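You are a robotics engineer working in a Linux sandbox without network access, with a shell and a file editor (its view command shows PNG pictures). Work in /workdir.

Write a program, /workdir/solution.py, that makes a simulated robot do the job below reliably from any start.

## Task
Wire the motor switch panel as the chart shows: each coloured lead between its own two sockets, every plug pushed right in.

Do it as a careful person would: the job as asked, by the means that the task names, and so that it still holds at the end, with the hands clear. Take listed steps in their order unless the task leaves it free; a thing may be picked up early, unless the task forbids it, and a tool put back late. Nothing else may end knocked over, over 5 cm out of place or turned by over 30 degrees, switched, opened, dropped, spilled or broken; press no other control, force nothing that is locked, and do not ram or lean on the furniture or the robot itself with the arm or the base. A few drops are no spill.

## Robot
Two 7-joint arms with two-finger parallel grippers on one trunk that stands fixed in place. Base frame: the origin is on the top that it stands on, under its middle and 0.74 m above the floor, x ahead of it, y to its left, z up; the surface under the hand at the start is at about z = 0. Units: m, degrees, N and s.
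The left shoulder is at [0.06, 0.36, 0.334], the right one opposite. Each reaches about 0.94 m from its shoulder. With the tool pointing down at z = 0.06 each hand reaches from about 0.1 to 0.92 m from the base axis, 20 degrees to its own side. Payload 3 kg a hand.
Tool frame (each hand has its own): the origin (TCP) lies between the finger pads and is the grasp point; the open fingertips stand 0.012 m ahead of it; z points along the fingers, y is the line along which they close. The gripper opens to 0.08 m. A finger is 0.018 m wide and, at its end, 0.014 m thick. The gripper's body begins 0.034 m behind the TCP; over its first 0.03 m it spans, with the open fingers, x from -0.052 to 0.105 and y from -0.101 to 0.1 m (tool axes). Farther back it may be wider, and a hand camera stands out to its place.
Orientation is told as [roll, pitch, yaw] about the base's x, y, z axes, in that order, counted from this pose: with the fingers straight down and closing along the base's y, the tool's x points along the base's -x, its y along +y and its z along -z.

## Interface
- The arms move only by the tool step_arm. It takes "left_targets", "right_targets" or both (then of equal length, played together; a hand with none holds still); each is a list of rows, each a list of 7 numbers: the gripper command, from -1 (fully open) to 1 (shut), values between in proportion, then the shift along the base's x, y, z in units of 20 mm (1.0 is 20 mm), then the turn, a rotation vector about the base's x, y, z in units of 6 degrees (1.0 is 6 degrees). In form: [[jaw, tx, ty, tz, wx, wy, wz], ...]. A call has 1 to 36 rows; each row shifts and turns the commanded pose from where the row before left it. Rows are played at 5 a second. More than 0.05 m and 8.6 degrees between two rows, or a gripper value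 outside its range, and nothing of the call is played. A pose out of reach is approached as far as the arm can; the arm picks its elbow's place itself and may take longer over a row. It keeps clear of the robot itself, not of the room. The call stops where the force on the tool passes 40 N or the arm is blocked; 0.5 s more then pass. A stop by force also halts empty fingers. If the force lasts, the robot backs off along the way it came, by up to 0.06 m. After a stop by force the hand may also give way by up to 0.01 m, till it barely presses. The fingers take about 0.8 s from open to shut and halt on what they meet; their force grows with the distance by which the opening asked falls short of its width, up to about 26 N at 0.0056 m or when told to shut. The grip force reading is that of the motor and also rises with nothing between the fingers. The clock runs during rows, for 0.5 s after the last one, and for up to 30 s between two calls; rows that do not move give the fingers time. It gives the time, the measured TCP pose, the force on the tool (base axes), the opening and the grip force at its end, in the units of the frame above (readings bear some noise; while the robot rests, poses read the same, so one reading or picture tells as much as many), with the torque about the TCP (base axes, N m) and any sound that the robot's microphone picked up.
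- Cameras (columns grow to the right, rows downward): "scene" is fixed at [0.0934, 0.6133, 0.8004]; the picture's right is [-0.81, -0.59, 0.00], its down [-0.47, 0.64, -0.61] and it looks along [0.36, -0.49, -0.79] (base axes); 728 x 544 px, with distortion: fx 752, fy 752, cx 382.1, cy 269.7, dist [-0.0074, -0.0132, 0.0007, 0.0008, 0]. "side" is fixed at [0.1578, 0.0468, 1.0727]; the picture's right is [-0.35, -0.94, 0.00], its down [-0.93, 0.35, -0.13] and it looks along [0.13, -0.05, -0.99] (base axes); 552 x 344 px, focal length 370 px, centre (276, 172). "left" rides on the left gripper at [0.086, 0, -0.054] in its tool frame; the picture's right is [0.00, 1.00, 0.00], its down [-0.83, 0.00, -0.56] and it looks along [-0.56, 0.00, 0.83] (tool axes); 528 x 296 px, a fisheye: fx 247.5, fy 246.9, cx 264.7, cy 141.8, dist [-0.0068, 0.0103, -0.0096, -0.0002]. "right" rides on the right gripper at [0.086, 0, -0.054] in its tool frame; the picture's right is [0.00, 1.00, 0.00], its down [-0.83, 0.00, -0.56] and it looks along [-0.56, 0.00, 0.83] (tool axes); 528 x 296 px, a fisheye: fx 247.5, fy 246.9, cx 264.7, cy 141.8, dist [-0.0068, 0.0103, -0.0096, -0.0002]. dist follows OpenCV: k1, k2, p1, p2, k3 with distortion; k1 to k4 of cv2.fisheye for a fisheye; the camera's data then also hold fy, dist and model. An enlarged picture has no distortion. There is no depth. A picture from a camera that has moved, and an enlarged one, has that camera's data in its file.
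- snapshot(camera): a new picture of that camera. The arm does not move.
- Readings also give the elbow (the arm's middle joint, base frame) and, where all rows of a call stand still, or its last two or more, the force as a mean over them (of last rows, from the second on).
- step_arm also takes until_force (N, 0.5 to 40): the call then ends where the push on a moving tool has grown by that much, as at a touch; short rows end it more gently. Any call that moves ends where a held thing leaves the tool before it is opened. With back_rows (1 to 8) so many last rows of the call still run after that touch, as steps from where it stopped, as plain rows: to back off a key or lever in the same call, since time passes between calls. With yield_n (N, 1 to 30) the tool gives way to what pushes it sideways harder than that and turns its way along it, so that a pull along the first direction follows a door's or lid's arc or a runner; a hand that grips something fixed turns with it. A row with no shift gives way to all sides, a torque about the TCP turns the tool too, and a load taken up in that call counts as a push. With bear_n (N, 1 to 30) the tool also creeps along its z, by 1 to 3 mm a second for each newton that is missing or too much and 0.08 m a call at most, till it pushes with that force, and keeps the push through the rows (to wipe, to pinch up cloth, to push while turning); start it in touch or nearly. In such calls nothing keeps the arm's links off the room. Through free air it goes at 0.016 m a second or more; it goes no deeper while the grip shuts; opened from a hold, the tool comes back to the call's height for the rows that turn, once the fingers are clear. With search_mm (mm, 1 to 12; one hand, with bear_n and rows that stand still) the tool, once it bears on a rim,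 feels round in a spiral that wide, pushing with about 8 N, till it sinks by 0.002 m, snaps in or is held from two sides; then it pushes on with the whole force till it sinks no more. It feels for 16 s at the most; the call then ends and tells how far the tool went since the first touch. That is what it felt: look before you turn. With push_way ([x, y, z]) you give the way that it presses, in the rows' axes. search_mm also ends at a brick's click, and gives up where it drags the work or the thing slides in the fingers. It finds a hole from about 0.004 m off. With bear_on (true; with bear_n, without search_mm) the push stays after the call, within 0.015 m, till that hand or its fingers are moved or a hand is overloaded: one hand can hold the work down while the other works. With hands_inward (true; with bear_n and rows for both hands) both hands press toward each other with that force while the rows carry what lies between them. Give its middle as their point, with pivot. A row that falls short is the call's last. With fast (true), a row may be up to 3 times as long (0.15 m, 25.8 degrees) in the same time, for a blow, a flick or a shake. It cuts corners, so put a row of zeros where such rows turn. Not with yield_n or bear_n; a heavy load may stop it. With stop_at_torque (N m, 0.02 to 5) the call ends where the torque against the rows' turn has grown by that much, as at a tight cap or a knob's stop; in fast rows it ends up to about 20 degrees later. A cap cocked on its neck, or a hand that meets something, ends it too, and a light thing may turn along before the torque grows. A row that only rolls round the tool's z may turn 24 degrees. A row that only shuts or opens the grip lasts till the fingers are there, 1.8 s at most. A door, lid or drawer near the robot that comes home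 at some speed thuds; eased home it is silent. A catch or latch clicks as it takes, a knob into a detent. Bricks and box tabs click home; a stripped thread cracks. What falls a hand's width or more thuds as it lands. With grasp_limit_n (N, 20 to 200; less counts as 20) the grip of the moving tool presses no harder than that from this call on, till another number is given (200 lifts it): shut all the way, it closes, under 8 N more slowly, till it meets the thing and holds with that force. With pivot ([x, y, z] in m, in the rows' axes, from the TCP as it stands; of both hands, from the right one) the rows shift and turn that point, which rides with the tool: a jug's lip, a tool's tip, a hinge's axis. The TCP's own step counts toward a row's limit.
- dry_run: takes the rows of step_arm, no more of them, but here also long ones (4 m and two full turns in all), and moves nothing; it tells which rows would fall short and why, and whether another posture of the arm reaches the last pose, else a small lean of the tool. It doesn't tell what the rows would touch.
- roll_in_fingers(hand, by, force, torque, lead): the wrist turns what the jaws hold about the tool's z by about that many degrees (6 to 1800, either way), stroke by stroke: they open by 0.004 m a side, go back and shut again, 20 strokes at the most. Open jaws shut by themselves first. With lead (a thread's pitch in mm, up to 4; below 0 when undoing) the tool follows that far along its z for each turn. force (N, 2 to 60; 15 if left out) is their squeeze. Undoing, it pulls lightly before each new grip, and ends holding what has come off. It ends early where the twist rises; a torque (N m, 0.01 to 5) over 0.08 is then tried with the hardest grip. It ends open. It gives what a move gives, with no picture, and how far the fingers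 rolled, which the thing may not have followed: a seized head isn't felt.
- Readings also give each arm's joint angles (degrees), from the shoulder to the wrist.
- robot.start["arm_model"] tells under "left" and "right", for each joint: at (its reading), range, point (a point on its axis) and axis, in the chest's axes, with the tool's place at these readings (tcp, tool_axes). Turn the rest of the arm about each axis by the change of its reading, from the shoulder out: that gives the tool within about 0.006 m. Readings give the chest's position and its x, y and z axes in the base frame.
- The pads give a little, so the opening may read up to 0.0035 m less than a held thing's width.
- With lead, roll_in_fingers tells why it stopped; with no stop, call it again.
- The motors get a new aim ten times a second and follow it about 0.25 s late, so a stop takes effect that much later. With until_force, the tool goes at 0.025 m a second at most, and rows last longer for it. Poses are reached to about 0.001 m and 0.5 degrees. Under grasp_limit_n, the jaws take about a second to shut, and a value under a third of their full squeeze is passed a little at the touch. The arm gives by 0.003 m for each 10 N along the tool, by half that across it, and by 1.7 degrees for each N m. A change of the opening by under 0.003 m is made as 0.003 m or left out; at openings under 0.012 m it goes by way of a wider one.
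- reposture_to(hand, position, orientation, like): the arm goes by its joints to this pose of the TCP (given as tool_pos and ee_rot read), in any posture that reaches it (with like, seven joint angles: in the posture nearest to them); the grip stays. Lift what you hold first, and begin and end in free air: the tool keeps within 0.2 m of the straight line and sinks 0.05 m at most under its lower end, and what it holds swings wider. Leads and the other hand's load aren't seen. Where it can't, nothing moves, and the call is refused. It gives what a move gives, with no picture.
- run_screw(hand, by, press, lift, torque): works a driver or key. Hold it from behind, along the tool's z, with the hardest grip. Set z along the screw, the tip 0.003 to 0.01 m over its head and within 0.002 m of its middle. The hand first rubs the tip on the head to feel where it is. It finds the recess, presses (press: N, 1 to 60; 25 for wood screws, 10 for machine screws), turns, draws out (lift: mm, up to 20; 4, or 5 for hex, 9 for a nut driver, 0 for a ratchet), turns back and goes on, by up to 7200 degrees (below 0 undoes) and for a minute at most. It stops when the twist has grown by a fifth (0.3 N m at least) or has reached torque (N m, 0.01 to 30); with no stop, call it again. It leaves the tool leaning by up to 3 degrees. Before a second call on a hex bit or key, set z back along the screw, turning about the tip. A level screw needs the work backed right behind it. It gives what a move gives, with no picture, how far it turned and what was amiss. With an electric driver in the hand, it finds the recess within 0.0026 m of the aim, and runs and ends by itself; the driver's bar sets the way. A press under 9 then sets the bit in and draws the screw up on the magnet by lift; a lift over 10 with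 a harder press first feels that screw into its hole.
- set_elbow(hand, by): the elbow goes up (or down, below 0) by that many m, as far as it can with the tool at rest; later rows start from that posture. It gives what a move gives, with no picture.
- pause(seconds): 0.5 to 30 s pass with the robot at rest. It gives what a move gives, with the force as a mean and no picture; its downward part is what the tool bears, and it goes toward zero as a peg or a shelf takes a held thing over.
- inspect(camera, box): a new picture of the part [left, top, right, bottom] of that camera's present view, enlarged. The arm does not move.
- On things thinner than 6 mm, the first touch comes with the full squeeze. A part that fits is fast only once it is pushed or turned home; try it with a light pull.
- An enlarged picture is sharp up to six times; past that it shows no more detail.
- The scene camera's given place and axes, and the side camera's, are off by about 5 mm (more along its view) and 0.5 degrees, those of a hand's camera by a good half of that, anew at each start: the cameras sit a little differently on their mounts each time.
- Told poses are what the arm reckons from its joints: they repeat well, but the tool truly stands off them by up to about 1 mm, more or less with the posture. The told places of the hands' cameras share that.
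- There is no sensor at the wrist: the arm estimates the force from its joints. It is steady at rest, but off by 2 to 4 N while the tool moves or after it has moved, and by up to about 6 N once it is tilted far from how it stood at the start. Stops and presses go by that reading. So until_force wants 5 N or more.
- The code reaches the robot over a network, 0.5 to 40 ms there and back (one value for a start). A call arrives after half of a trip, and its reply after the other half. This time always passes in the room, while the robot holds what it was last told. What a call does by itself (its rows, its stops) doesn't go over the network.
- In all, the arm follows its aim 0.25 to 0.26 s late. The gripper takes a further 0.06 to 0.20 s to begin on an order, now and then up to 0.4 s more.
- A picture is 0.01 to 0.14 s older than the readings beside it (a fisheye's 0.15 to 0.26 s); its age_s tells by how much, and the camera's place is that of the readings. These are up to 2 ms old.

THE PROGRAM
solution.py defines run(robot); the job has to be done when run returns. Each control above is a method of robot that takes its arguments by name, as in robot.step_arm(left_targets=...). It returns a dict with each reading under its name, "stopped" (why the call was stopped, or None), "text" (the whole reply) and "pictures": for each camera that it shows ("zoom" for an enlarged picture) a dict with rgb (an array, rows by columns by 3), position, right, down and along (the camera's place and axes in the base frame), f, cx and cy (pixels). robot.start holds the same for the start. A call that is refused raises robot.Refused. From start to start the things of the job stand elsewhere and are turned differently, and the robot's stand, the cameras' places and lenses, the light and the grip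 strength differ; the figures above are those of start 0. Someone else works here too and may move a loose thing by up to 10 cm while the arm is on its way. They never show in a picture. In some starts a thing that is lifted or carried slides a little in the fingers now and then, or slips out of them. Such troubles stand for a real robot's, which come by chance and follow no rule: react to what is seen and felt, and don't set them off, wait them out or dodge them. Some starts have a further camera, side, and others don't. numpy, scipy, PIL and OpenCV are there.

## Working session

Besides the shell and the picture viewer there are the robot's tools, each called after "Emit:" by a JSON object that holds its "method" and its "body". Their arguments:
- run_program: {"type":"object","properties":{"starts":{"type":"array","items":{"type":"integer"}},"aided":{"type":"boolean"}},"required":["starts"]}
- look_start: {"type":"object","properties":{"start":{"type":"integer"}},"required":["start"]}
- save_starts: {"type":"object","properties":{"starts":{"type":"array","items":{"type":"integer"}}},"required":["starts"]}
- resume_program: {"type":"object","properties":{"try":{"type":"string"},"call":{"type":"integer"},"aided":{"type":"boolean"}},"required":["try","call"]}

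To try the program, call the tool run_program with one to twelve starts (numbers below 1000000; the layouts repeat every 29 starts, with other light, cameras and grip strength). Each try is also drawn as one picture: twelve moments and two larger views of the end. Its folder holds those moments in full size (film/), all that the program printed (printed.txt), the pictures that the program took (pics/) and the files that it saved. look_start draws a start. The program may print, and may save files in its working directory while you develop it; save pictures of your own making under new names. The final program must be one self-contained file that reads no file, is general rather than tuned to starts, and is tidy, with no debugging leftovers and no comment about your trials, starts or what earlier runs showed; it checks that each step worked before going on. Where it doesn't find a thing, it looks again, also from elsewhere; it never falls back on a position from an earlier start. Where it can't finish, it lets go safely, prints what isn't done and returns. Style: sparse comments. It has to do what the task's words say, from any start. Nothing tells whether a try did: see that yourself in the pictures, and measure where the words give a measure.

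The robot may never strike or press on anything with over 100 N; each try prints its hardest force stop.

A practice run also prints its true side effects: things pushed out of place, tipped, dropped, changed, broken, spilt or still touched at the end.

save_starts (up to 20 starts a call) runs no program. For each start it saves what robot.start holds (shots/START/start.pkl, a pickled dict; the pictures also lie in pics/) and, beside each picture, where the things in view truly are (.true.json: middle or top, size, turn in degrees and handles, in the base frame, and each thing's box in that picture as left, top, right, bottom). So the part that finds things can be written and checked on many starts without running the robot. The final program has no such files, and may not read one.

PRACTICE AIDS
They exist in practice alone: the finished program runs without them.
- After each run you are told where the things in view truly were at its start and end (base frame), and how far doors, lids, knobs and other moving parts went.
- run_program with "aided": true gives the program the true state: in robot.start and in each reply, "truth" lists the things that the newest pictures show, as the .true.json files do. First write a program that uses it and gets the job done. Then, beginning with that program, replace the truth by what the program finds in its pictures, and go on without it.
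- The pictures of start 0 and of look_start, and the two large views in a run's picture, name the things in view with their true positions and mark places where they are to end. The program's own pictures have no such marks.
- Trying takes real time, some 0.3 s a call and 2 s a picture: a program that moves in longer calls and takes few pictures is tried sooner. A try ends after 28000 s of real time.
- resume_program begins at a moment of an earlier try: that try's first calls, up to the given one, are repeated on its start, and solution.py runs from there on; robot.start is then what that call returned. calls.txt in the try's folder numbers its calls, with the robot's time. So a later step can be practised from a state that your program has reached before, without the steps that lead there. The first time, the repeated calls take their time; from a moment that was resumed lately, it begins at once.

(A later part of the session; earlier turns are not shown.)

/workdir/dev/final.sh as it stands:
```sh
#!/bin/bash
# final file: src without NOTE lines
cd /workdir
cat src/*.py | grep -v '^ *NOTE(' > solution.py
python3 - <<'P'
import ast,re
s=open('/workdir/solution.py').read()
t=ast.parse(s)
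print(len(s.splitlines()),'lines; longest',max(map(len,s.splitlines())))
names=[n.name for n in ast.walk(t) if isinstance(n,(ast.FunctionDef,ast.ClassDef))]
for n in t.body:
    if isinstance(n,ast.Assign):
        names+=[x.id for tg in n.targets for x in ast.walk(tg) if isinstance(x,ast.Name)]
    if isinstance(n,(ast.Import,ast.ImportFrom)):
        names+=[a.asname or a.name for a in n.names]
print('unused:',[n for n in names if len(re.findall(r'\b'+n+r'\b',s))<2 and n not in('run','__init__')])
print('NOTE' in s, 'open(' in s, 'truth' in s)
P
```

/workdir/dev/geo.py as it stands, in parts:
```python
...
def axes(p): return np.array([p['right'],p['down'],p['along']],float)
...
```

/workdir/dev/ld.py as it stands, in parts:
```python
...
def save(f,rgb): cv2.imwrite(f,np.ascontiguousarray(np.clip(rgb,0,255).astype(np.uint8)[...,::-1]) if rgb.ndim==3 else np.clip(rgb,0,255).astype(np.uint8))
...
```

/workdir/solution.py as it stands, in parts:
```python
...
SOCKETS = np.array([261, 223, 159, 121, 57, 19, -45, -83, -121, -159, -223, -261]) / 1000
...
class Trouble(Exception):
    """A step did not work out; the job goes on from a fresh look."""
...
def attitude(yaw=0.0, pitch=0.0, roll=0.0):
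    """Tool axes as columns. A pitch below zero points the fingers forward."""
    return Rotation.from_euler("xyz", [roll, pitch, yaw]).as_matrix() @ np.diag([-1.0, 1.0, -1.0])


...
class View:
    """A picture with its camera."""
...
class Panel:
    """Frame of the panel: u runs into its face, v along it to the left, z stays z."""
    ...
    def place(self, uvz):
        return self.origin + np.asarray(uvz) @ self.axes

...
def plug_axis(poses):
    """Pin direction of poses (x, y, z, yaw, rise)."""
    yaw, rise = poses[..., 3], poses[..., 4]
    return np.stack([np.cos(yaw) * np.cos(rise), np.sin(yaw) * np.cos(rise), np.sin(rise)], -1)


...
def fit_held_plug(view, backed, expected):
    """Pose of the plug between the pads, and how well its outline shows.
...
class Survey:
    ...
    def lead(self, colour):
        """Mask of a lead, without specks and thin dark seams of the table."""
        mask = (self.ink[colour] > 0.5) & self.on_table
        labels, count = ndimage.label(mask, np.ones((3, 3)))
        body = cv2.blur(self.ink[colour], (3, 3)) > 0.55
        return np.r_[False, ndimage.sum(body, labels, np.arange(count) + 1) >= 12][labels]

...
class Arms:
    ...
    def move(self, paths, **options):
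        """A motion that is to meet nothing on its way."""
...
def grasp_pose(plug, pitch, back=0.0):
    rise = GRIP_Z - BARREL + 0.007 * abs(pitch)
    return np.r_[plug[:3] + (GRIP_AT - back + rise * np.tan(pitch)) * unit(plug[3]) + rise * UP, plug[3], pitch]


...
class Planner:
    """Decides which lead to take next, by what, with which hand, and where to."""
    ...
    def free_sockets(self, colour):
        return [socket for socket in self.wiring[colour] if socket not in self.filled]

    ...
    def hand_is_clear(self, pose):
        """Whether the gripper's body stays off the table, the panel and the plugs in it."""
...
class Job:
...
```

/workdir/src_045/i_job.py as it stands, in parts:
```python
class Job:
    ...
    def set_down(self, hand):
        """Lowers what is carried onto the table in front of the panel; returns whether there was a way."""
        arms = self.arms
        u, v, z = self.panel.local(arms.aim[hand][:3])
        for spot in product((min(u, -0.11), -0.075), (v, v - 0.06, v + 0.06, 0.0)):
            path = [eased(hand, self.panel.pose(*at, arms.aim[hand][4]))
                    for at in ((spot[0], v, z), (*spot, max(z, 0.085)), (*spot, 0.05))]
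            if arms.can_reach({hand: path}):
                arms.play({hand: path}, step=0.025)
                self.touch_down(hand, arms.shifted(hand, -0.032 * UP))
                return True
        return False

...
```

```bash
cd /workdir && cat runs/03[45]_*/printed.txt runs/04[0567]_*/printed.txt | sed -E 's/(red|blue|white|yellow|black|green)/X/' | sort | uniq -c | sort -rn; cat > dev/t_lineup2.py <<'EOF'
import sys, json, glob, os, numpy as np
from PIL import Image
import importlib.util
spec=importlib.util.spec_from_file_location('S','solution.py'); S=importlib.util.module_from_spec(spec); spec.loader.exec_module(S)
np.set_printoptions(precision=4,suppress=True)
def load(p):
    d=json.load(open(p[:-4]+'.json')); d['rgb']=np.array(Image.open(p).convert('RGB')); return d
run='runs/046_start171'
panel=S.Panel(0.43,0.109,0); pl=S.Planner(panel,dict(red=[0,2],blue=[1,7],white=[3,4],yellow=[5,6],black=[8,10],green=[9,11]))
pl.filled={0:'red',1:'blue',3:'white',4:'white',5:'yellow',6:'yellow',7:'blue'}
for a,b in ((311,313),(332,334),(385,387),(425,427)):
    d=load(f'{run}/pics/{a}_zoom.png'); view=S.View(d); back=S.View(load(f'{run}/pics/{b}_zoom.png'))
    pitch=-(np.arctan2(d['along'][0],-d['along'][2])-np.arctan2(.56,.83)); axes=S.attitude(0,pitch)
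    position=np.array(d['position'])-axes@[0.086,0,-0.054]
    g=S.grasp_pose(np.zeros(5),pitch); exp=np.r_[position-g[:3],0,0]
    plug,q=S.fit_held_plug(view,back,exp)
    tip=(plug[:3]+S.TIP*S.plug_axis(plug)-position)@axes
    ring=panel.place([0,S.SOCKETS[2],S.SOCKET_Z])
    ok=[pl.hand_is_clear(np.r_[ring+(S.TIP-S.FRONT)*panel.inward-S.attitude(0,p)@tip,0,p]) for p in pitch+plug[4]+np.linspace(-.06,.06,9)]
    print(a,'pitch',round(pitch,3),'plug-exp',plug-exp,'q',round(q,2),'tip',tip,np.int_(ok))
EOF
python3 dev/t_lineup2.py
```

```text
     66 All six leads are wiX and every plug is right in.
     16 Trying again: the fingers met something beside the X lead
     12 Trying again: a motion was stopped: out of reach
      3 Trying again: the X lead is not between the pads
      2 Trying again: the X plug did not go home
      1 Trying again: the X plug cannot be lined up with its socket
311 pitch -0.006 plug-exp [ 0.0018 -0.0006  0.0006  0.      0.1163] q 0.97 tip [-0.0367 -0.0006  0.0039] [0 0 0 0 0 0 0 0 0]
332 pitch -0.004 plug-exp [-0.0033  0.0013 -0.0005  0.     -0.0705] q 0.3 tip [-0.0316  0.0013  0.0097] [1 1 1 1 1 1 1 1 1]
385 pitch -0.136 plug-exp [-0.0263  0.0006 -0.0006  0.      0.0303] q 0.34 tip [-0.0086  0.0006  0.0092] [1 1 1 1 1 1 1 1 0]
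425 pitch -0.132 plug-exp [-0.0257  0.0006 -0.0011  0.      0.0235] q 0.32 tip [-0.0092  0.0006  0.0099] [1 1 1 1 1 1 1 1 1]
```

```bash
cd /workdir && python3 - <<'EOF'
from PIL import Image, ImageDraw
names=['427_zoom','438_left','442_right','448_zoom']
W,H=640,360
im=Image.new('RGB',(W*2,H*2))
for i,n in enumerate(names):
    p=Image.open(f'runs/046_start171/pics/{n}.png').convert('RGB').resize((W,H)); ImageDraw.Draw(p).text((5,5),n,fill='yellow'); im.paste(p,(i%2*W,i//2*H))
im.save('tmp/a.png')
EOF
grep -n inspect runs/046_start171/calls.txt | sed -n 38,44p | tr '\n' ';'; echo; sed -n 383,408p runs/046_start171/calls.txt | tr '\n' ';'
```

```text
380:380 604.4 s inspect;382:382 605.6 s inspect;402:402 632.5 s inspect;404:404 633.7 s inspect;426:426 672.2 s inspect;428:428 673.4 s inspect;447:447 700.5 s inspect;
383 607.0 s step_arm;384 608.5 s step_arm;385 610.0 s step_arm;386 611.4 s step_arm;387 612.3 s step_arm;388 613.2 s step_arm;389 614.2 s step_arm;390 615.2 s step_arm;391 619.2 s step_arm;392 619.2 s snapshot;393 619.2 s snapshot;394 620.5 s dry_run;395 624.4 s step_arm;396 624.5 s snapshot;397 625.0 s dry_run;398 626.3 s step_arm;399 628.9 s step_arm;400 629.8 s step_arm;401 632.5 s step_arm;402 632.5 s inspect;403 633.7 s step_arm;404 633.7 s inspect;405 635.7 s step_arm;406 636.4 s step_arm;407 637.9 s step_arm;408 639.5 s step_arm;
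```

View /workdir/tmp/a.png

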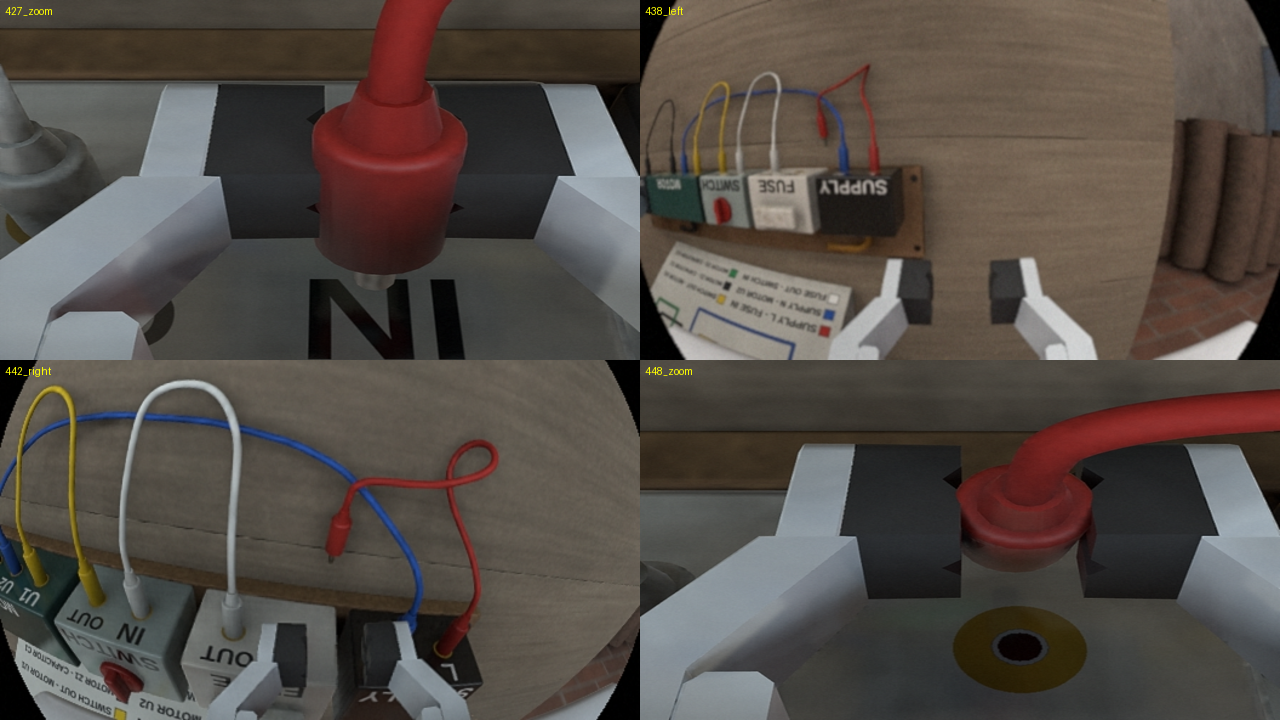

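```bash
cd /workdir
cat > dev/h_refuse.py <<'EOF'

_line_up=Job.line_up; _seen=set()
def _refusing(self, move, held):
    if len(self.planner.free_sockets(move.colour))==1 and move.colour not in _seen:
        _seen.add(move.colour); raise Trouble("(forced) "+move.colour)
    return _line_up(self, move, held)
Job.line_up=_refusing
EOF
cat tmp/final_045.py dev/h_refuse.py > solution.py
```

```text
(no output)
```

Emit:
{"method": "run_program", "body": {"starts": [171,145,169,172]}}

```text
start 171: the program ran to its end; ended at 825 s after 569 calls; force stops 0; side effects: none; picture: runs/048_start171/film.png
truly, at the start (base frame, m): yellow link lead middle [0.24, 0.339, 0.003]; yellow plug middle [0.31, 0.388, 0.006], turned -70.0 degrees; yellow plug middle [0.326, 0.345, 0.006], turned -72.0 degrees; green link lead middle [0.217, 0.286, 0.005]; green plug middle [0.295, 0.262, 0.006], turned -120.0 degrees; green plug middle [0.29, 0.246, 0.006], turned -105.0 degrees; blue link lead middle [0.261, 0.133, 0.003]; blue plug middle [0.375, 0.249, 0.006], turned -93.0 degrees; blue plug middle [0.365, 0.034, 0.006], turned -93.0 degrees; red link lead middle [0.223, -0.033, 0.003]; red plug middle [0.296, 0.012, 0.006], turned -74.0 degrees; red plug middle [0.309, -0.032, 0.006], turned -74.0 degrees; black link lead middle [0.313, -0.247, 0.003]; black plug middle [0.383, -0.197, 0.006], turned -70.0 degrees; black plug middle [0.399, -0.241, 0.006], turned -70.0 degrees; white link lead middle [0.346, 0.532, 0.003]
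truly, at the end (base frame, m): yellow link lead middle [0.342, 0.093, 0.03]; yellow plug middle [0.42, 0.128, 0.05], turned -90.0 degrees; yellow plug middle [0.42, 0.064, 0.05], turned -90.0 degrees; green link lead middle [0.362, -0.091, 0.029]; green plug middle [0.42, -0.152, 0.05], turned -90.0 degrees; green plug middle [0.42, -0.05, 0.05], turned 90.0 degrees; blue link lead middle [0.336, 0.178, 0.021]; blue plug middle [0.42, 0.332, 0.05], turned -90.0 degrees; blue plug middle [0.42, 0.026, 0.05], turned -91.0 degrees; red link lead middle [0.349, 0.318, 0.043]; red plug middle [0.42, 0.268, 0.05], turned -90.0 degrees; red plug middle [0.42, 0.37, 0.05], turned -89.0 degrees; black link lead middle [0.347, -0.058, 0.026]; black plug middle [0.42, -0.012, 0.05], turned -90.0 degrees; black plug middle [0.42, -0.114, 0.05], turned -90.0 degrees; white link lead middle [0.341, 0.196, 0.032]
Trying again: (forced) blue
Trying again: the fingers met something beside the yellow lead
Trying again: (forced) yellow
Trying again: (forced) white
Trying again: the white lead is not between the pads
Trying again: (forced) black
Trying again: (forced) red
Trying again: the red plug cannot be lined up with its socket
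Trying again: (forced) green
Trying again: the fingers met something beside the green lead
Trying again: the fingers met something beside the green lead
All six leads are wired and every plug is right in.

start 145: the program ran to its end; ended at 549 s after 380 calls; force stops 6, the hardest at 60 N; side effects: rail white a is still touched; rail white lead is still touched; picture: runs/048_start145/film.png
truly, at the start (base frame, m): yellow link lead middle [0.266, 0.234, 0.003]; yellow plug middle [0.35, 0.254, 0.006], turned -92.0 degrees; yellow plug middle [0.348, 0.208, 0.006], turned -92.0 degrees; green link lead middle [0.247, 0.145, 0.003]; green plug middle [0.332, 0.151, 0.006], turned -102.0 degrees; green plug middle [0.323, 0.106, 0.006], turned -101.0 degrees; blue link lead middle [0.26, -0.022, 0.003]; blue plug middle [0.379, 0.068, 0.006], turned -99.0 degrees; blue plug middle [0.345, -0.145, 0.006], turned -99.0 degrees; red link lead middle [0.246, -0.251, 0.003]; red plug middle [0.32, -0.207, 0.006], turned -75.0 degrees; red plug middle [0.332, -0.252, 0.006], turned -75.0 degrees; black link lead middle [0.299, -0.327, 0.003]; black plug middle [0.385, -0.324, 0.006], turned -103.0 degrees; black plug middle [0.374, -0.369, 0.006], turned -103.0 degrees; white link lead middle [0.303, 0.38, 0.003]
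truly, at the end (base frame, m): yellow link lead middle [0.341, -0.057, 0.032]; yellow plug middle [0.42, -0.022, 0.05], turned -90.0 degrees; yellow plug middle [0.42, -0.086, 0.05], turned -90.0 degrees; green link lead middle [0.417, 0.566, 0.004]; green plug middle [0.508, 0.579, 0.007], turned -97.0 degrees; green plug middle [0.486, 0.522, 0.006], turned -98.0 degrees; blue link lead middle [0.342, 0.03, 0.027]; blue plug middle [0.42, 0.182, 0.05], turned -89.0 degrees; blue plug middle [0.42, -0.124, 0.05], turned -90.0 degrees; red link lead middle [0.246, -0.251, 0.003]; red plug middle [0.32, -0.207, 0.006], turned -75.0 degrees; red plug middle [0.332, -0.252, 0.006], turned -75.0 degrees; black link lead middle [0.299, -0.327, 0.003]; black plug middle [0.385, -0.324, 0.006], turned -103.0 degrees; black plug middle [0.374, -0.369, 0.006], turned -103.0 degrees; white link lead middle [0.295, 0.616, 0.238]
Trying again: (forced) blue
Trying again: (forced) yellow
Trying again: the yellow lead is not between the pads
Trying again: (forced) white
Trying again: the white plug is held too near its pin
Trying again: a motion was stopped: stopped in row 3 (left hand): the force on the tool passed its limit at 60 N (the readings are from after the stop); the commanded pose is now the measured one
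Trying again: a motion was stopped: stopped in row 2 (left hand): the force on the tool passed its limit at 49 N (the readings are from after the stop); the commanded pose is now the measured one
Trying again: the white lead is not between the pads
Trying again: the white lead is no longer where it was
Trying again: the white lead is no longer where it was
Trying again: the white lead is no longer where it was
Trying again: the white lead is no longer where it was
Trying again: the fingers met something beside the white lead
Trying again: the white lead is no longer where it was
Trying again: the white lead is no longer where it was
Giving up: too many attempts failed
Not done: the red lead is not wired; the white lead is not wired; the black lead is not wired; the green lead is not wired

start 169: the program ran to its end; ended at 1094 s after 798 calls; force stops 0; side effects: none; picture: runs/048_start169/film.png
truly, at the start (base frame, m): yellow link lead middle [0.215, 0.132, 0.003]; yellow plug middle [0.3, 0.121, 0.006], turned -113.0 degrees; yellow plug middle [0.282, 0.079, 0.006], turned -113.0 degrees; green link lead middle [0.303, 0.061, 0.003]; green plug middle [0.382, 0.102, 0.006], turned -99.0 degrees; green plug middle [0.375, 0.057, 0.006], turned -99.0 degrees; blue link lead middle [0.239, -0.139, 0.003]; blue plug middle [0.351, -0.041, 0.006], turned -95.0 degrees; blue plug middle [0.332, -0.255, 0.006], turned -95.0 degrees; red link lead middle [0.292, -0.303, 0.003]; red plug middle [0.378, -0.299, 0.006], turned -103.0 degrees; red plug middle [0.368, -0.344, 0.006], turned -103.0 degrees; black link lead middle [0.228, -0.433, 0.003]; black plug middle [0.312, -0.418, 0.006], turned -96.0 degrees; black plug middle [0.308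, -0.464, 0.006], turned -96.0 degrees; white link lead middle [0.342, 0.222, 0.003]
truly, at the end (base frame, m): yellow link lead middle [0.341, -0.156, 0.032]; yellow plug middle [0.42, -0.122, 0.05], turned -90.0 degrees; yellow plug middle [0.42, -0.186, 0.05], turned -90.0 degrees; green link lead middle [0.391, -0.333, 0.043]; green plug middle [0.42, -0.402, 0.05], turned 89.0 degrees; green plug middle [0.42, -0.3, 0.05], turned 90.0 degrees; blue link lead middle [0.342, -0.069, 0.026]; blue plug middle [0.42, 0.082, 0.05], turned -90.0 degrees; blue plug middle [0.42, -0.224, 0.05], turned -90.0 degrees; red link lead middle [0.355, 0.067, 0.036]; red plug middle [0.42, 0.018, 0.05], turned -90.0 degrees; red plug middle [0.42, 0.12, 0.05], turned -90.0 degrees; black link lead middle [0.344, -0.31, 0.031]; black plug middle [0.42, -0.262, 0.05], turned -90.0 degrees; black plug middle [0.42, -0.364, 0.05], turned -90.0 degrees; white link lead middle [0.341, -0.055, 0.033]
Trying again: (forced) blue
Trying again: (forced) yellow
Trying again: the fingers met something beside the yellow lead
Trying again: the yellow lead is not between the pads
Trying again: (forced) white
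Trying again: the white lead is not between the pads
Trying again: (forced) red
Trying again: the fingers met something beside the red lead
Trying again: the fingers met something beside the red lead
Trying again: the fingers met something beside the red lead
Trying again: the fingers met something beside the red lead
Trying again: (forced) black
Trying again: (forced) green
Trying again: the fingers met something beside the green lead
Trying again: the fingers met something beside the green lead
Trying again: the fingers met something beside the green lead
Trying again: a motion was stopped: out of reach
All six leads are wired and every plug is right in.

start 172: the program ran to its end; ended at 814 s after 607 calls; force stops 0; side effects: none; picture: runs/048_start172/film.png
truly, at the start (base frame, m): yellow link lead middle [0.221, 0.317, 0.003]; yellow plug middle [0.304, 0.337, 0.006], turned -92.0 degrees; yellow plug middle [0.303, 0.291, 0.006], turned -92.0 degrees; green link lead middle [0.225, 0.214, 0.003]; green plug middle [0.304, 0.249, 0.006], turned -78.0 degrees; green plug middle [0.305, 0.22, 0.006], turned -71.0 degrees; blue link lead middle [0.201, 0.055, 0.003]; blue plug middle [0.315, 0.142, 0.006], turned -101.0 degrees; blue plug middle [0.29, -0.06, 0.006], turned -96.0 degrees; red link lead middle [0.233, -0.155, 0.003]; red plug middle [0.302, -0.105, 0.006], turned -70.0 degrees; red plug middle [0.318, -0.148, 0.006], turned -70.0 degrees; black link lead middle [0.248, -0.233, 0.003]; black plug middle [0.331, -0.214, 0.006], turned -93.0 degrees; black plug middle [0.329, -0.26, 0.006], turned -93.0 degrees; white link lead middle [0.332, 0.486, 0.003]
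truly, at the end (base frame, m): yellow link lead middle [0.292, 0.044, 0.031]; yellow plug middle [0.37, 0.078, 0.05], turned -90.0 degrees; yellow plug middle [0.37, 0.014, 0.05], turned -90.0 degrees; green link lead middle [0.3, -0.149, 0.041]; green plug middle [0.37, -0.202, 0.05], turned -90.0 degrees; green plug middle [0.37, -0.1, 0.05], turned -90.0 degrees; blue link lead middle [0.293, 0.129, 0.024]; blue plug middle [0.37, 0.282, 0.05], turned -90.0 degrees; blue plug middle [0.37, -0.024, 0.05], turned -90.0 degrees; red link lead middle [0.302, 0.267, 0.041]; red plug middle [0.37, 0.218, 0.05], turned -90.0 degrees; red plug middle [0.37, 0.32, 0.05], turned -90.0 degrees; black link lead middle [0.294, -0.109, 0.032]; black plug middle [0.37, -0.062, 0.05], turned -90.0 degrees; black plug middle [0.37, -0.164, 0.05], turned -90.0 degrees; white link lead middle [0.291, 0.146, 0.033]
Trying again: (forced) blue
Trying again: (forced) yellow
Trying again: the yellow lead is not between the pads
Trying again: (forced) white
Trying again: the white plug cannot be lined up with its socket
Trying again: the white lead is not between the pads
Trying again: (forced) red
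Trying again: the fingers met something beside the red lead
Trying again: the red plug cannot be lined up with its socket
Trying again: the red plug cannot be lined up with its socket
Trying again: (forced) black
Trying again: (forced) green
Trying again: the fingers met something beside the green lead
Trying again: the green lead is not between the pads
All six leads are wired and every plug is right in.
```

```bash
cd /workdir && cp tmp/final_045.py solution.py
```

```text
(no output)
```

```bash
cd /workdir
ls runs/048_start145/pics | grep png | tr '\n' ' ' | cut -c 380-1400
```

```text
4_left.png 125_right.png 129_right.png 141_zoom.png 143_zoom.png 153_left.png 154_right.png 158_left.png 171_left.png 172_right.png 175_right.png 183_zoom.png 185_zoom.png 193_zoom.png 195_zoom.png 207_left.png 208_right.png 209_zoom.png 210_zoom.png 211_zoom.png 213_left.png 214_right.png 218_left.png 230_left.png 231_right.png 234_left.png 241_zoom.png 244_zoom.png 253_left.png 254_right.png 258_right.png 267_zoom.png 269_zoom.png 278_left.png 279_right.png 283_right.png 295_left.png 296_right.png 300_left.png 308_zoom.png 310_zoom.png 319_zoom.png 321_zoom.png 329_left.png 330_right.png 331_zoom.png 332_zoom.png 333_zoom.png 334_zoom.png 335_zoom.png 346_left.png 347_right.png 356_left.png 357_right.png 358_zoom.png 359_zoom.png 360_zoom.png 361_zoom.png 363_left.png 364_right.png 368_left.png 370_left.png 371_right.png 374_right.png 376_left.png 377_right.png 380_right.png 382_left.png 383_right.png 384_zoom.png 385_zoom.png 386_zoom.png 387_zoom.png 390_left.png 391_right.png 394_right.png 396_left.pn
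```

```bash
cd /workdir && python3 - <<'EOF'
from PIL import Image, ImageDraw
names=['278_left','283_right','295_left','300_left','308_zoom','319_zoom','329_left','346_left','347_right','356_left','363_left','370_left']
W,H=400,225
im=Image.new('RGB',(W*4,H*3))
for i,n in enumerate(names):
    p=Image.open(f'runs/048_start145/pics/{n}.png').convert('RGB').resize((W,H)); ImageDraw.Draw(p).text((5,5),n,fill='yellow'); im.paste(p,(i%4*W,i//4*H))
im.save('tmp/a.png')
EOF
```

```text
(no output)
```

View /workdir/tmp/a.png

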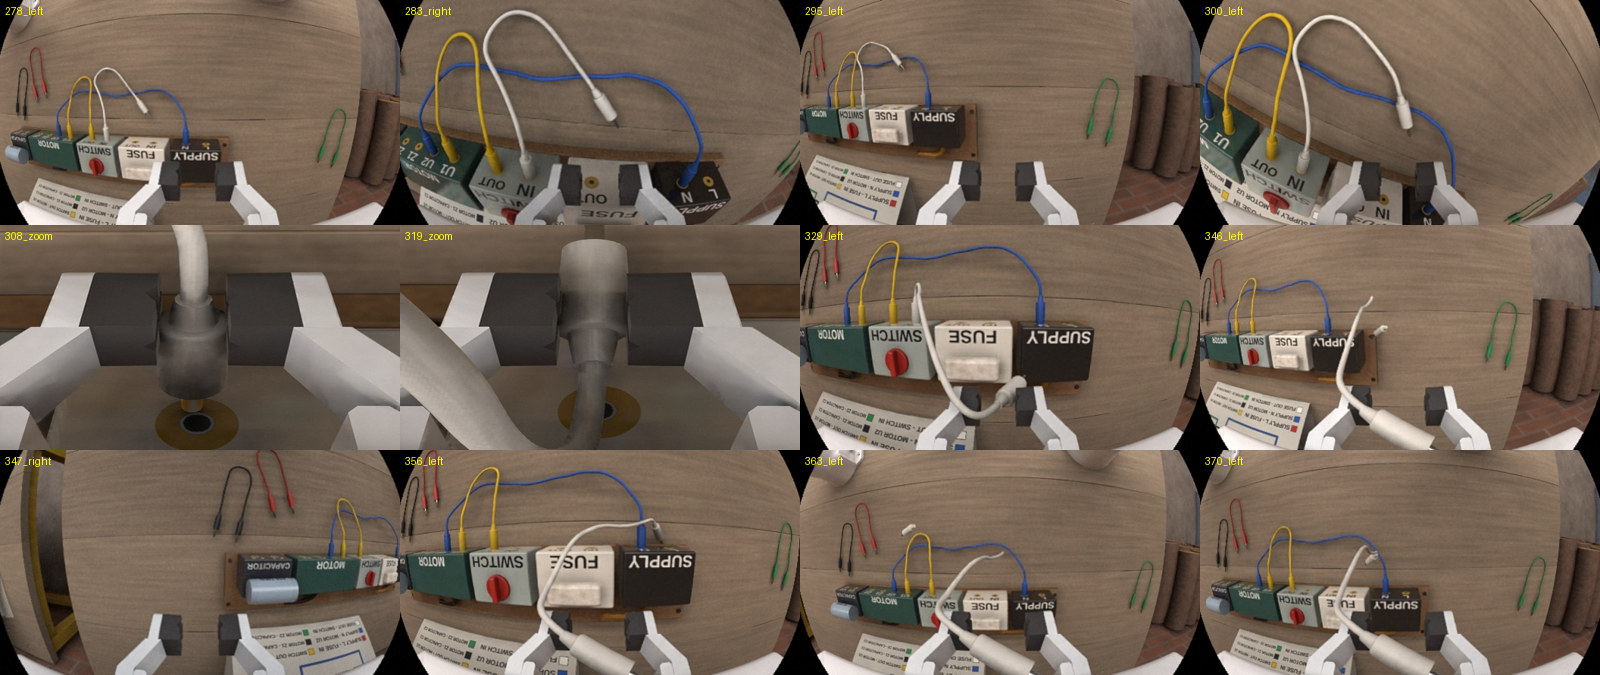

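```bash
cd /workdir && python3 - <<'EOF'
p='src/i_job.py'; s=open(p).read()
old='''        for spot in product((min(u, -0.11), -0.075), (v, v - 0.06, v + 0.06, 0.0)):
'''
new='''        # Farther back, a plug from before a socket would come to lie across the long lead.
        us = (-0.06, -0.11) if z < 0.1 and u > -0.07 else (min(u, -0.11), -0.075)
        for spot in product(us, (v, v - 0.06, v + 0.06, 0.0)):
'''
assert old in s
open(p,'w').write(s.replace(old,new))
EOF
bash dev/final.sh && cp solution.py tmp/final_049.py && cat tmp/final_049.py dev/h_refuse.py > solution.py
```

```text
1416 lines; longest 120
unused: []
False False False
```

Emit:
{"method": "run_program", "body": {"starts": [171,145,169,172]}}

```text
start 171: the program ran to its end; ended at 713 s after 500 calls; force stops 0; side effects: none; picture: runs/049_start171/film.png
truly, at the start (base frame, m): yellow link lead middle [0.24, 0.339, 0.003]; yellow plug middle [0.31, 0.388, 0.006], turned -70.0 degrees; yellow plug middle [0.326, 0.345, 0.006], turned -72.0 degrees; green link lead middle [0.217, 0.286, 0.005]; green plug middle [0.295, 0.262, 0.006], turned -120.0 degrees; green plug middle [0.29, 0.246, 0.006], turned -105.0 degrees; blue link lead middle [0.261, 0.133, 0.003]; blue plug middle [0.375, 0.249, 0.006], turned -93.0 degrees; blue plug middle [0.365, 0.034, 0.006], turned -93.0 degrees; red link lead middle [0.223, -0.033, 0.003]; red plug middle [0.296, 0.012, 0.006], turned -74.0 degrees; red plug middle [0.309, -0.032, 0.006], turned -74.0 degrees; black link lead middle [0.313, -0.247, 0.003]; black plug middle [0.383, -0.197, 0.006], turned -70.0 degrees; black plug middle [0.399, -0.241, 0.006], turned -70.0 degrees; white link lead middle [0.346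, 0.532, 0.003]
truly, at the end (base frame, m): yellow link lead middle [0.341, 0.095, 0.033]; yellow plug middle [0.42, 0.128, 0.05], turned -90.0 degrees; yellow plug middle [0.42, 0.064, 0.05], turned -90.0 degrees; green link lead middle [0.351, -0.098, 0.039]; green plug middle [0.42, -0.152, 0.05], turned -90.0 degrees; green plug middle [0.42, -0.05, 0.05], turned -90.0 degrees; blue link lead middle [0.337, 0.172, 0.027]; blue plug middle [0.42, 0.332, 0.05], turned -90.0 degrees; blue plug middle [0.42, 0.026, 0.05], turned -90.0 degrees; red link lead middle [0.351, 0.316, 0.038]; red plug middle [0.42, 0.268, 0.05], turned -90.0 degrees; red plug middle [0.42, 0.37, 0.05], turned -89.0 degrees; black link lead middle [0.342, -0.062, 0.036]; black plug middle [0.42, -0.012, 0.05], turned -90.0 degrees; black plug middle [0.42, -0.114, 0.05], turned -90.0 degrees; white link lead middle [0.34, 0.197, 0.033]
Trying again: (forced) blue
Trying again: (forced) yellow
Trying again: (forced) white
Trying again: the white lead is not between the pads
Trying again: (forced) black
Trying again: (forced) red
Trying again: the fingers met something beside the green lead
Trying again: (forced) green
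All six leads are wired and every plug is right in.

start 145: the program ran to its end; ended at 622 s after 423 calls; force stops 0; side effects: none; picture: runs/049_start145/film.png
truly, at the start (base frame, m): yellow link lead middle [0.266, 0.234, 0.003]; yellow plug middle [0.35, 0.254, 0.006], turned -92.0 degrees; yellow plug middle [0.348, 0.208, 0.006], turned -92.0 degrees; green link lead middle [0.247, 0.145, 0.003]; green plug middle [0.332, 0.151, 0.006], turned -102.0 degrees; green plug middle [0.323, 0.106, 0.006], turned -101.0 degrees; blue link lead middle [0.26, -0.022, 0.003]; blue plug middle [0.379, 0.068, 0.006], turned -99.0 degrees; blue plug middle [0.345, -0.145, 0.006], turned -99.0 degrees; red link lead middle [0.246, -0.251, 0.003]; red plug middle [0.32, -0.207, 0.006], turned -75.0 degrees; red plug middle [0.332, -0.252, 0.006], turned -75.0 degrees; black link lead middle [0.299, -0.327, 0.003]; black plug middle [0.385, -0.324, 0.006], turned -103.0 degrees; black plug middle [0.374, -0.369, 0.006], turned -103.0 degrees; white link lead middle [0.303, 0.38, 0.003]
truly, at the end (base frame, m): yellow link lead middle [0.341, -0.055, 0.033]; yellow plug middle [0.42, -0.022, 0.05], turned -90.0 degrees; yellow plug middle [0.42, -0.086, 0.05], turned -90.0 degrees; green link lead middle [0.35, -0.248, 0.041]; green plug middle [0.42, -0.302, 0.05], turned -90.0 degrees; green plug middle [0.42, -0.2, 0.05], turned -90.0 degrees; blue link lead middle [0.342, 0.029, 0.028]; blue plug middle [0.42, 0.182, 0.05], turned -90.0 degrees; blue plug middle [0.42, -0.124, 0.05], turned -90.0 degrees; red link lead middle [0.352, 0.167, 0.041]; red plug middle [0.42, 0.118, 0.05], turned -90.0 degrees; red plug middle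 [0.42, 0.22, 0.05], turned -90.0 degrees; black link lead middle [0.342, -0.212, 0.036]; black plug middle [0.42, -0.162, 0.05], turned -90.0 degrees; black plug middle [0.42, -0.264, 0.05], turned -90.0 degrees; white link lead middle [0.34, 0.048, 0.036]
Trying again: (forced) blue
Trying again: (forced) yellow
Trying again: (forced) white
Trying again: (forced) red
Trying again: (forced) black
Trying again: (forced) green
All six leads are wired and every plug is right in.

start 169: the program ran to its end; ended at 625 s after 433 calls; force stops 0; side effects: none; picture: runs/049_start169/film.png
truly, at the start (base frame, m): yellow link lead middle [0.215, 0.132, 0.003]; yellow plug middle [0.3, 0.121, 0.006], turned -113.0 degrees; yellow plug middle [0.282, 0.079, 0.006], turned -113.0 degrees; green link lead middle [0.303, 0.061, 0.003]; green plug middle [0.382, 0.102, 0.006], turned -99.0 degrees; green plug middle [0.375, 0.057, 0.006], turned -99.0 degrees; blue link lead middle [0.239, -0.139, 0.003]; blue plug middle [0.351, -0.041, 0.006], turned -95.0 degrees; blue plug middle [0.332, -0.255, 0.006], turned -95.0 degrees; red link lead middle [0.292, -0.303, 0.003]; red plug middle [0.378, -0.299, 0.006], turned -103.0 degrees; red plug middle [0.368, -0.344, 0.006], turned -103.0 degrees; black link lead middle [0.228, -0.433, 0.003]; black plug middle [0.312, -0.418, 0.006], turned -96.0 degrees; black plug middle [0.308, -0.464, 0.006], turned -96.0 degrees; white link lead middle [0.342, 0.222, 0.003]
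truly, at the end (base frame, m): yellow link lead middle [0.34, -0.154, 0.034]; yellow plug middle [0.42, -0.122, 0.05], turned -90.0 degrees; yellow plug middle [0.42, -0.186, 0.05], turned -90.0 degrees; green link lead middle [0.35, -0.345, 0.044]; green plug middle [0.42, -0.402, 0.05], turned -91.0 degrees; green plug middle [0.42, -0.3, 0.05], turned -90.0 degrees; blue link lead middle [0.341, -0.071, 0.028]; blue plug middle [0.42, 0.082, 0.05], turned -90.0 degrees; blue plug middle [0.42, -0.224, 0.05], turned -90.0 degrees; red link lead middle [0.352, 0.066, 0.042]; red plug middle [0.42, 0.018, 0.05], turned -90.0 degrees; red plug middle [0.42, 0.12, 0.05], turned -90.0 degrees; black link lead middle [0.342, -0.312, 0.035]; black plug middle [0.42, -0.262, 0.05], turned -90.0 degrees; black plug middle [0.42, -0.364, 0.05], turned -90.0 degrees; white link lead middle [0.34, -0.052, 0.034]
Trying again: (forced) blue
Trying again: (forced) yellow
Trying again: (forced) white
Trying again: (forced) red
Trying again: (forced) black
Trying again: (forced) green
All six leads are wired and every plug is right in.

start 172: the program ran to its end; ended at 663 s after 478 calls; force stops 0; side effects: none; picture: runs/049_start172/film.png
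truly, at the start (base frame, m): yellow link lead middle [0.221, 0.317, 0.003]; yellow plug middle [0.304, 0.337, 0.006], turned -92.0 degrees; yellow plug middle [0.303, 0.291, 0.006], turned -92.0 degrees; green link lead middle [0.225, 0.214, 0.003]; green plug middle [0.304, 0.249, 0.006], turned -78.0 degrees; green plug middle [0.305, 0.22, 0.006], turned -71.0 degrees; blue link lead middle [0.201, 0.055, 0.003]; blue plug middle [0.315, 0.142, 0.006], turned -101.0 degrees; blue plug middle [0.29, -0.06, 0.006], turned -96.0 degrees; red link lead middle [0.233, -0.155, 0.003]; red plug middle [0.302, -0.105, 0.006], turned -70.0 degrees; red plug middle [0.318, -0.148, 0.006], turned -70.0 degrees; black link lead middle [0.248, -0.233, 0.003]; black plug middle [0.331, -0.214, 0.006], turned -93.0 degrees; black plug middle [0.329, -0.26, 0.006], turned -93.0 degrees; white link lead middle [0.332, 0.486, 0.003]
truly, at the end (base frame, m): yellow link lead middle [0.291, 0.046, 0.033]; yellow plug middle [0.37, 0.078, 0.05], turned -90.0 degrees; yellow plug middle [0.37, 0.014, 0.05], turned -90.0 degrees; green link lead middle [0.3, -0.15, 0.042]; green plug middle [0.37, -0.202, 0.05], turned -90.0 degrees; green plug middle [0.37, -0.1, 0.05], turned -90.0 degrees; blue link lead middle [0.292, 0.13, 0.026]; blue plug middle [0.37, 0.282, 0.05], turned -90.0 degrees; blue plug middle [0.37, -0.024, 0.05], turned -90.0 degrees; red link lead middle [0.302, 0.266, 0.038]; red plug middle [0.37, 0.218, 0.05], turned -91.0 degrees; red plug middle [0.37, 0.32, 0.05], turned -90.0 degrees; black link lead middle [0.292, -0.111, 0.035]; black plug middle [0.37, -0.062, 0.05], turned -90.0 degrees; black plug middle [0.37, -0.164, 0.05], turned -90.0 degrees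; white link lead middle [0.29, 0.148, 0.034]
Trying again: (forced) blue
Trying again: (forced) yellow
Trying again: (forced) white
Trying again: (forced) red
Trying again: (forced) black
Trying again: (forced) green
All six leads are wired and every plug is right in.
```

```bash
cd /workdir && cp tmp/final_045.py solution.py
```

```text
(no output)
```

```bash
cd /workdir
sed 's/)==1 and/)==2 and/' dev/h_refuse.py > dev/h_refuse1.py && cat tmp/final_049.py dev/h_refuse1.py > solution.py
```

```text
(no output)
```

Emit:
{"method": "run_program", "body": {"starts": [171,145,169]}}

```text
start 171: the program ran to its end; ended at 901 s after 610 calls; force stops 0; side effects: none; picture: runs/050_start171/film.png
truly, at the start (base frame, m): yellow link lead middle [0.24, 0.339, 0.003]; yellow plug middle [0.31, 0.388, 0.006], turned -70.0 degrees; yellow plug middle [0.326, 0.345, 0.006], turned -72.0 degrees; green link lead middle [0.217, 0.286, 0.005]; green plug middle [0.295, 0.262, 0.006], turned -120.0 degrees; green plug middle [0.29, 0.246, 0.006], turned -105.0 degrees; blue link lead middle [0.261, 0.133, 0.003]; blue plug middle [0.375, 0.249, 0.006], turned -93.0 degrees; blue plug middle [0.365, 0.034, 0.006], turned -93.0 degrees; red link lead middle [0.223, -0.033, 0.003]; red plug middle [0.296, 0.012, 0.006], turned -74.0 degrees; red plug middle [0.309, -0.032, 0.006], turned -74.0 degrees; black link lead middle [0.313, -0.247, 0.003]; black plug middle [0.383, -0.197, 0.006], turned -70.0 degrees; black plug middle [0.399, -0.241, 0.006], turned -70.0 degrees; white link lead middle [0.346, 0.532, 0.003]
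truly, at the end (base frame, m): yellow link lead middle [0.341, 0.096, 0.032]; yellow plug middle [0.42, 0.128, 0.05], turned -90.0 degrees; yellow plug middle [0.42, 0.064, 0.05], turned -90.0 degrees; green link lead middle [0.352, -0.099, 0.036]; green plug middle [0.42, -0.152, 0.05], turned -90.0 degrees; green plug middle [0.42, -0.05, 0.05], turned -89.0 degrees; blue link lead middle [0.337, 0.172, 0.025]; blue plug middle [0.42, 0.332, 0.05], turned -90.0 degrees; blue plug middle [0.42, 0.026, 0.05], turned -90.0 degrees; red link lead middle [0.353, 0.319, 0.034]; red plug middle [0.42, 0.268, 0.05], turned -91.0 degrees; red plug middle [0.42, 0.37, 0.05], turned -90.0 degrees; black link lead middle [0.343, -0.063, 0.034]; black plug middle [0.42, -0.012, 0.05], turned -90.0 degrees; black plug middle [0.42, -0.114, 0.05], turned -90.0 degrees; white link lead middle [0.342, 0.202, 0.03]
Trying again: (forced) blue
Trying again: (forced) yellow
Trying again: (forced) white
Trying again: the white lead is not between the pads
Trying again: the white lead is no longer where it was
Trying again: the white lead is not between the pads
Trying again: (forced) black
Trying again: (forced) red
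Trying again: (forced) green
Trying again: the white lead is not between the pads
Trying again: the white lead is not between the pads
All six leads are wired and every plug is right in.

start 145: the program ran to its end; ended at 670 s after 445 calls; force stops 0; side effects: none; picture: runs/050_start145/film.png
truly, at the start (base frame, m): yellow link lead middle [0.266, 0.234, 0.003]; yellow plug middle [0.35, 0.254, 0.006], turned -92.0 degrees; yellow plug middle [0.348, 0.208, 0.006], turned -92.0 degrees; green link lead middle [0.247, 0.145, 0.003]; green plug middle [0.332, 0.151, 0.006], turned -102.0 degrees; green plug middle [0.323, 0.106, 0.006], turned -101.0 degrees; blue link lead middle [0.26, -0.022, 0.003]; blue plug middle [0.379, 0.068, 0.006], turned -99.0 degrees; blue plug middle [0.345, -0.145, 0.006], turned -99.0 degrees; red link lead middle [0.246, -0.251, 0.003]; red plug middle [0.32, -0.207, 0.006], turned -75.0 degrees; red plug middle [0.332, -0.252, 0.006], turned -75.0 degrees; black link lead middle [0.299, -0.327, 0.003]; black plug middle [0.385, -0.324, 0.006], turned -103.0 degrees; black plug middle [0.374, -0.369, 0.006], turned -103.0 degrees; white link lead middle [0.303, 0.38, 0.003]
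truly, at the end (base frame, m): yellow link lead middle [0.341, -0.054, 0.032]; yellow plug middle [0.42, -0.022, 0.05], turned -90.0 degrees; yellow plug middle [0.42, -0.086, 0.05], turned -90.0 degrees; green link lead middle [0.353, -0.249, 0.036]; green plug middle [0.42, -0.302, 0.05], turned -90.0 degrees; green plug middle [0.42, -0.2, 0.05], turned -89.0 degrees; blue link lead middle [0.342, 0.03, 0.027]; blue plug middle [0.42, 0.182, 0.05], turned -90.0 degrees; blue plug middle [0.42, -0.124, 0.05], turned -90.0 degrees; red link lead middle [0.353, 0.169, 0.036]; red plug middle [0.42, 0.118, 0.05], turned -91.0 degrees; red plug middle [0.42, 0.22, 0.05], turned -90.0 degrees; black link lead middle [0.343, -0.213, 0.034]; black plug middle [0.42, -0.162, 0.05], turned -90.0 degrees; black plug middle [0.42, -0.264, 0.05], turned -90.0 degrees; white link lead middle [0.34, 0.048, 0.034]
Trying again: (forced) blue
Trying again: (forced) yellow
Trying again: (forced) white
Trying again: the fingers met something beside the white lead
Trying again: (forced) red
Trying again: (forced) black
Trying again: (forced) green
All six leads are wired and every plug is right in.

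start 169: the program ran to its end; ended at 693 s after 461 calls; force stops 0; side effects: none; picture: runs/050_start169/film.png
truly, at the start (base frame, m): yellow link lead middle [0.215, 0.132, 0.003]; yellow plug middle [0.3, 0.121, 0.006], turned -113.0 degrees; yellow plug middle [0.282, 0.079, 0.006], turned -113.0 degrees; green link lead middle [0.303, 0.061, 0.003]; green plug middle [0.382, 0.102, 0.006], turned -99.0 degrees; green plug middle [0.375, 0.057, 0.006], turned -99.0 degrees; blue link lead middle [0.239, -0.139, 0.003]; blue plug middle [0.351, -0.041, 0.006], turned -95.0 degrees; blue plug middle [0.332, -0.255, 0.006], turned -95.0 degrees; red link lead middle [0.292, -0.303, 0.003]; red plug middle [0.378, -0.299, 0.006], turned -103.0 degrees; red plug middle [0.368, -0.344, 0.006], turned -103.0 degrees; black link lead middle [0.228, -0.433, 0.003]; black plug middle [0.312, -0.418, 0.006], turned -96.0 degrees; black plug middle [0.308, -0.464, 0.006], turned -96.0 degrees; white link lead middle [0.342, 0.222, 0.003]
truly, at the end (base frame, m): yellow link lead middle [0.342, -0.156, 0.031]; yellow plug middle [0.42, -0.122, 0.05], turned -90.0 degrees; yellow plug middle [0.42, -0.186, 0.05], turned -90.0 degrees; green link lead middle [0.351, -0.346, 0.041]; green plug middle [0.42, -0.402, 0.05], turned -91.0 degrees; green plug middle [0.42, -0.3, 0.05], turned -89.0 degrees; blue link lead middle [0.341, -0.071, 0.028]; blue plug middle [0.42, 0.082, 0.05], turned -90.0 degrees; blue plug middle [0.42, -0.224, 0.05], turned -90.0 degrees; red link lead middle [0.353, 0.068, 0.036]; red plug middle [0.42, 0.018, 0.05], turned -90.0 degrees; red plug middle [0.42, 0.12, 0.05], turned -90.0 degrees; black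 link lead middle [0.344, -0.313, 0.031]; black plug middle [0.42, -0.262, 0.05], turned -90.0 degrees; black plug middle [0.42, -0.364, 0.05], turned -90.0 degrees; white link lead middle [0.34, -0.052, 0.033]
Trying again: (forced) blue
Trying again: (forced) yellow
Trying again: (forced) white
Trying again: (forced) red
Trying again: (forced) black
Trying again: (forced) green
All six leads are wired and every plug is right in.
```

```bash
cd /workdir && cp tmp/final_045.py solution.py
```

```text
(no output)
```

```bash
cd /workdir
python3 - <<'EOF'
import glob,os
from PIL import Image, ImageDraw
ps=sorted(glob.glob('runs/050_start171/pics/*.png'))
N=[(int(os.path.basename(p).split('_')[0]),os.path.basename(p)[:-4].split('_')[1],p) for p in ps]
out=[]
for i,(n,k,p) in enumerate(N[:-1]):
    if k in('left','right') and N[i-1][1]=='right' and n-N[i-1][0]>1 and n>200 and N[i+1][1]=='left' and N[i+1][0]-n>1: out.append((n,N[i+1][0]-n,p))
print([(n,d) for n,d,p in out])
W,H=440,247
sel=[o for o in out if o[1]<=11][:6]
im=Image.new('RGB',(W*3,H*2))
for i,(n,d,p) in enumerate(sel):
    q=Image.open(p).convert('RGB').resize((W,H)); ImageDraw.Draw(q).text((5,5),os.path.basename(p),fill='yellow'); im.paste(q,(i%3*W,i//3*H))
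im.save('tmp/a.png')
EOF
```

```text
[(243, 16), (313, 2), (336, 15), (402, 15), (467, 15)]
```

View /workdir/tmp/a.png

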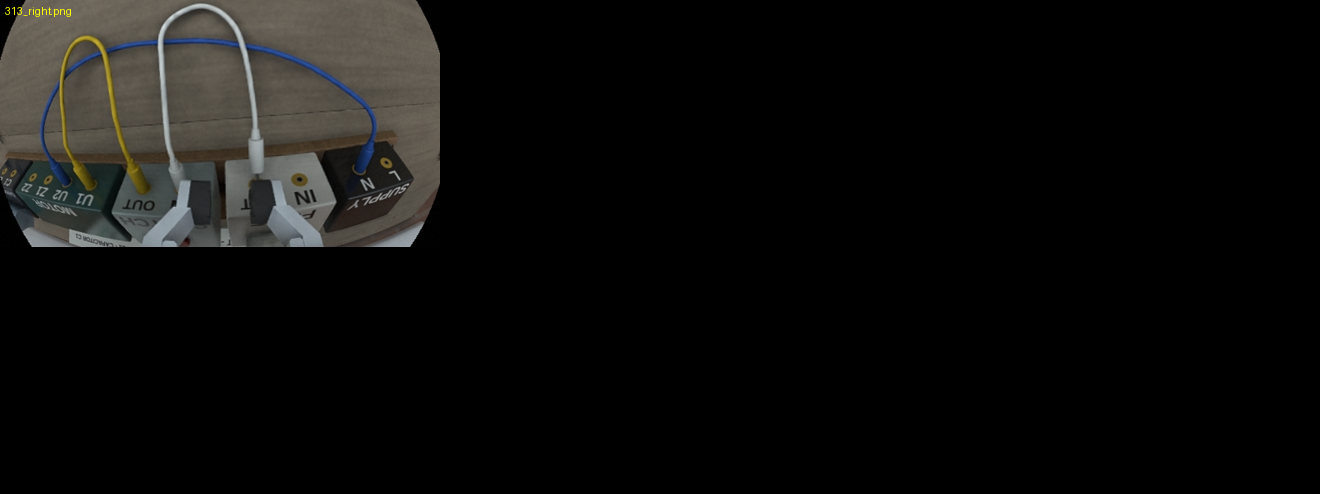

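```bash
cd /workdir && python3 - <<'EOF'
import glob,os
from PIL import Image, ImageDraw
ps=sorted(glob.glob('runs/050_start171/pics/*.png'))
N=[(int(os.path.basename(p).split('_')[0]),os.path.basename(p)[:-4],p) for p in ps]
print(' '.join(k for n,k,p in N if 280<n<340)); print(' '.join(k for n,k,p in N if n>520))
EOF
```

```text
283_left 284_right 288_right 294_zoom 296_zoom 309_left 310_right 313_right 315_left 316_right 317_zoom 318_zoom 319_zoom 320_zoom 321_zoom 322_zoom 332_left 333_right 336_left
527_left 528_right 529_zoom 530_zoom 531_zoom 532_zoom 533_zoom 534_zoom 535_zoom 536_zoom 537_zoom 538_zoom 539_zoom 540_zoom 549_left 550_right 551_zoom 552_zoom 553_zoom 554_zoom 555_zoom 556_zoom 557_zoom 558_zoom 559_zoom 560_zoom 561_zoom 562_zoom 571_left 572_right 573_zoom 574_zoom 575_zoom 576_zoom 577_zoom 578_zoom 579_zoom 580_zoom 581_zoom 582_zoom 583_zoom 586_left 587_right 601_left 602_right 606_left 615_zoom 617_zoom 626_left 627_right 630_right 636_zoom 639_zoom 648_left 649_right 650_zoom 651_zoom 652_zoom 653_zoom 654_zoom 655_zoom 656_zoom 657_zoom 658_zoom 659_zoom 660_zoom 661_zoom
```

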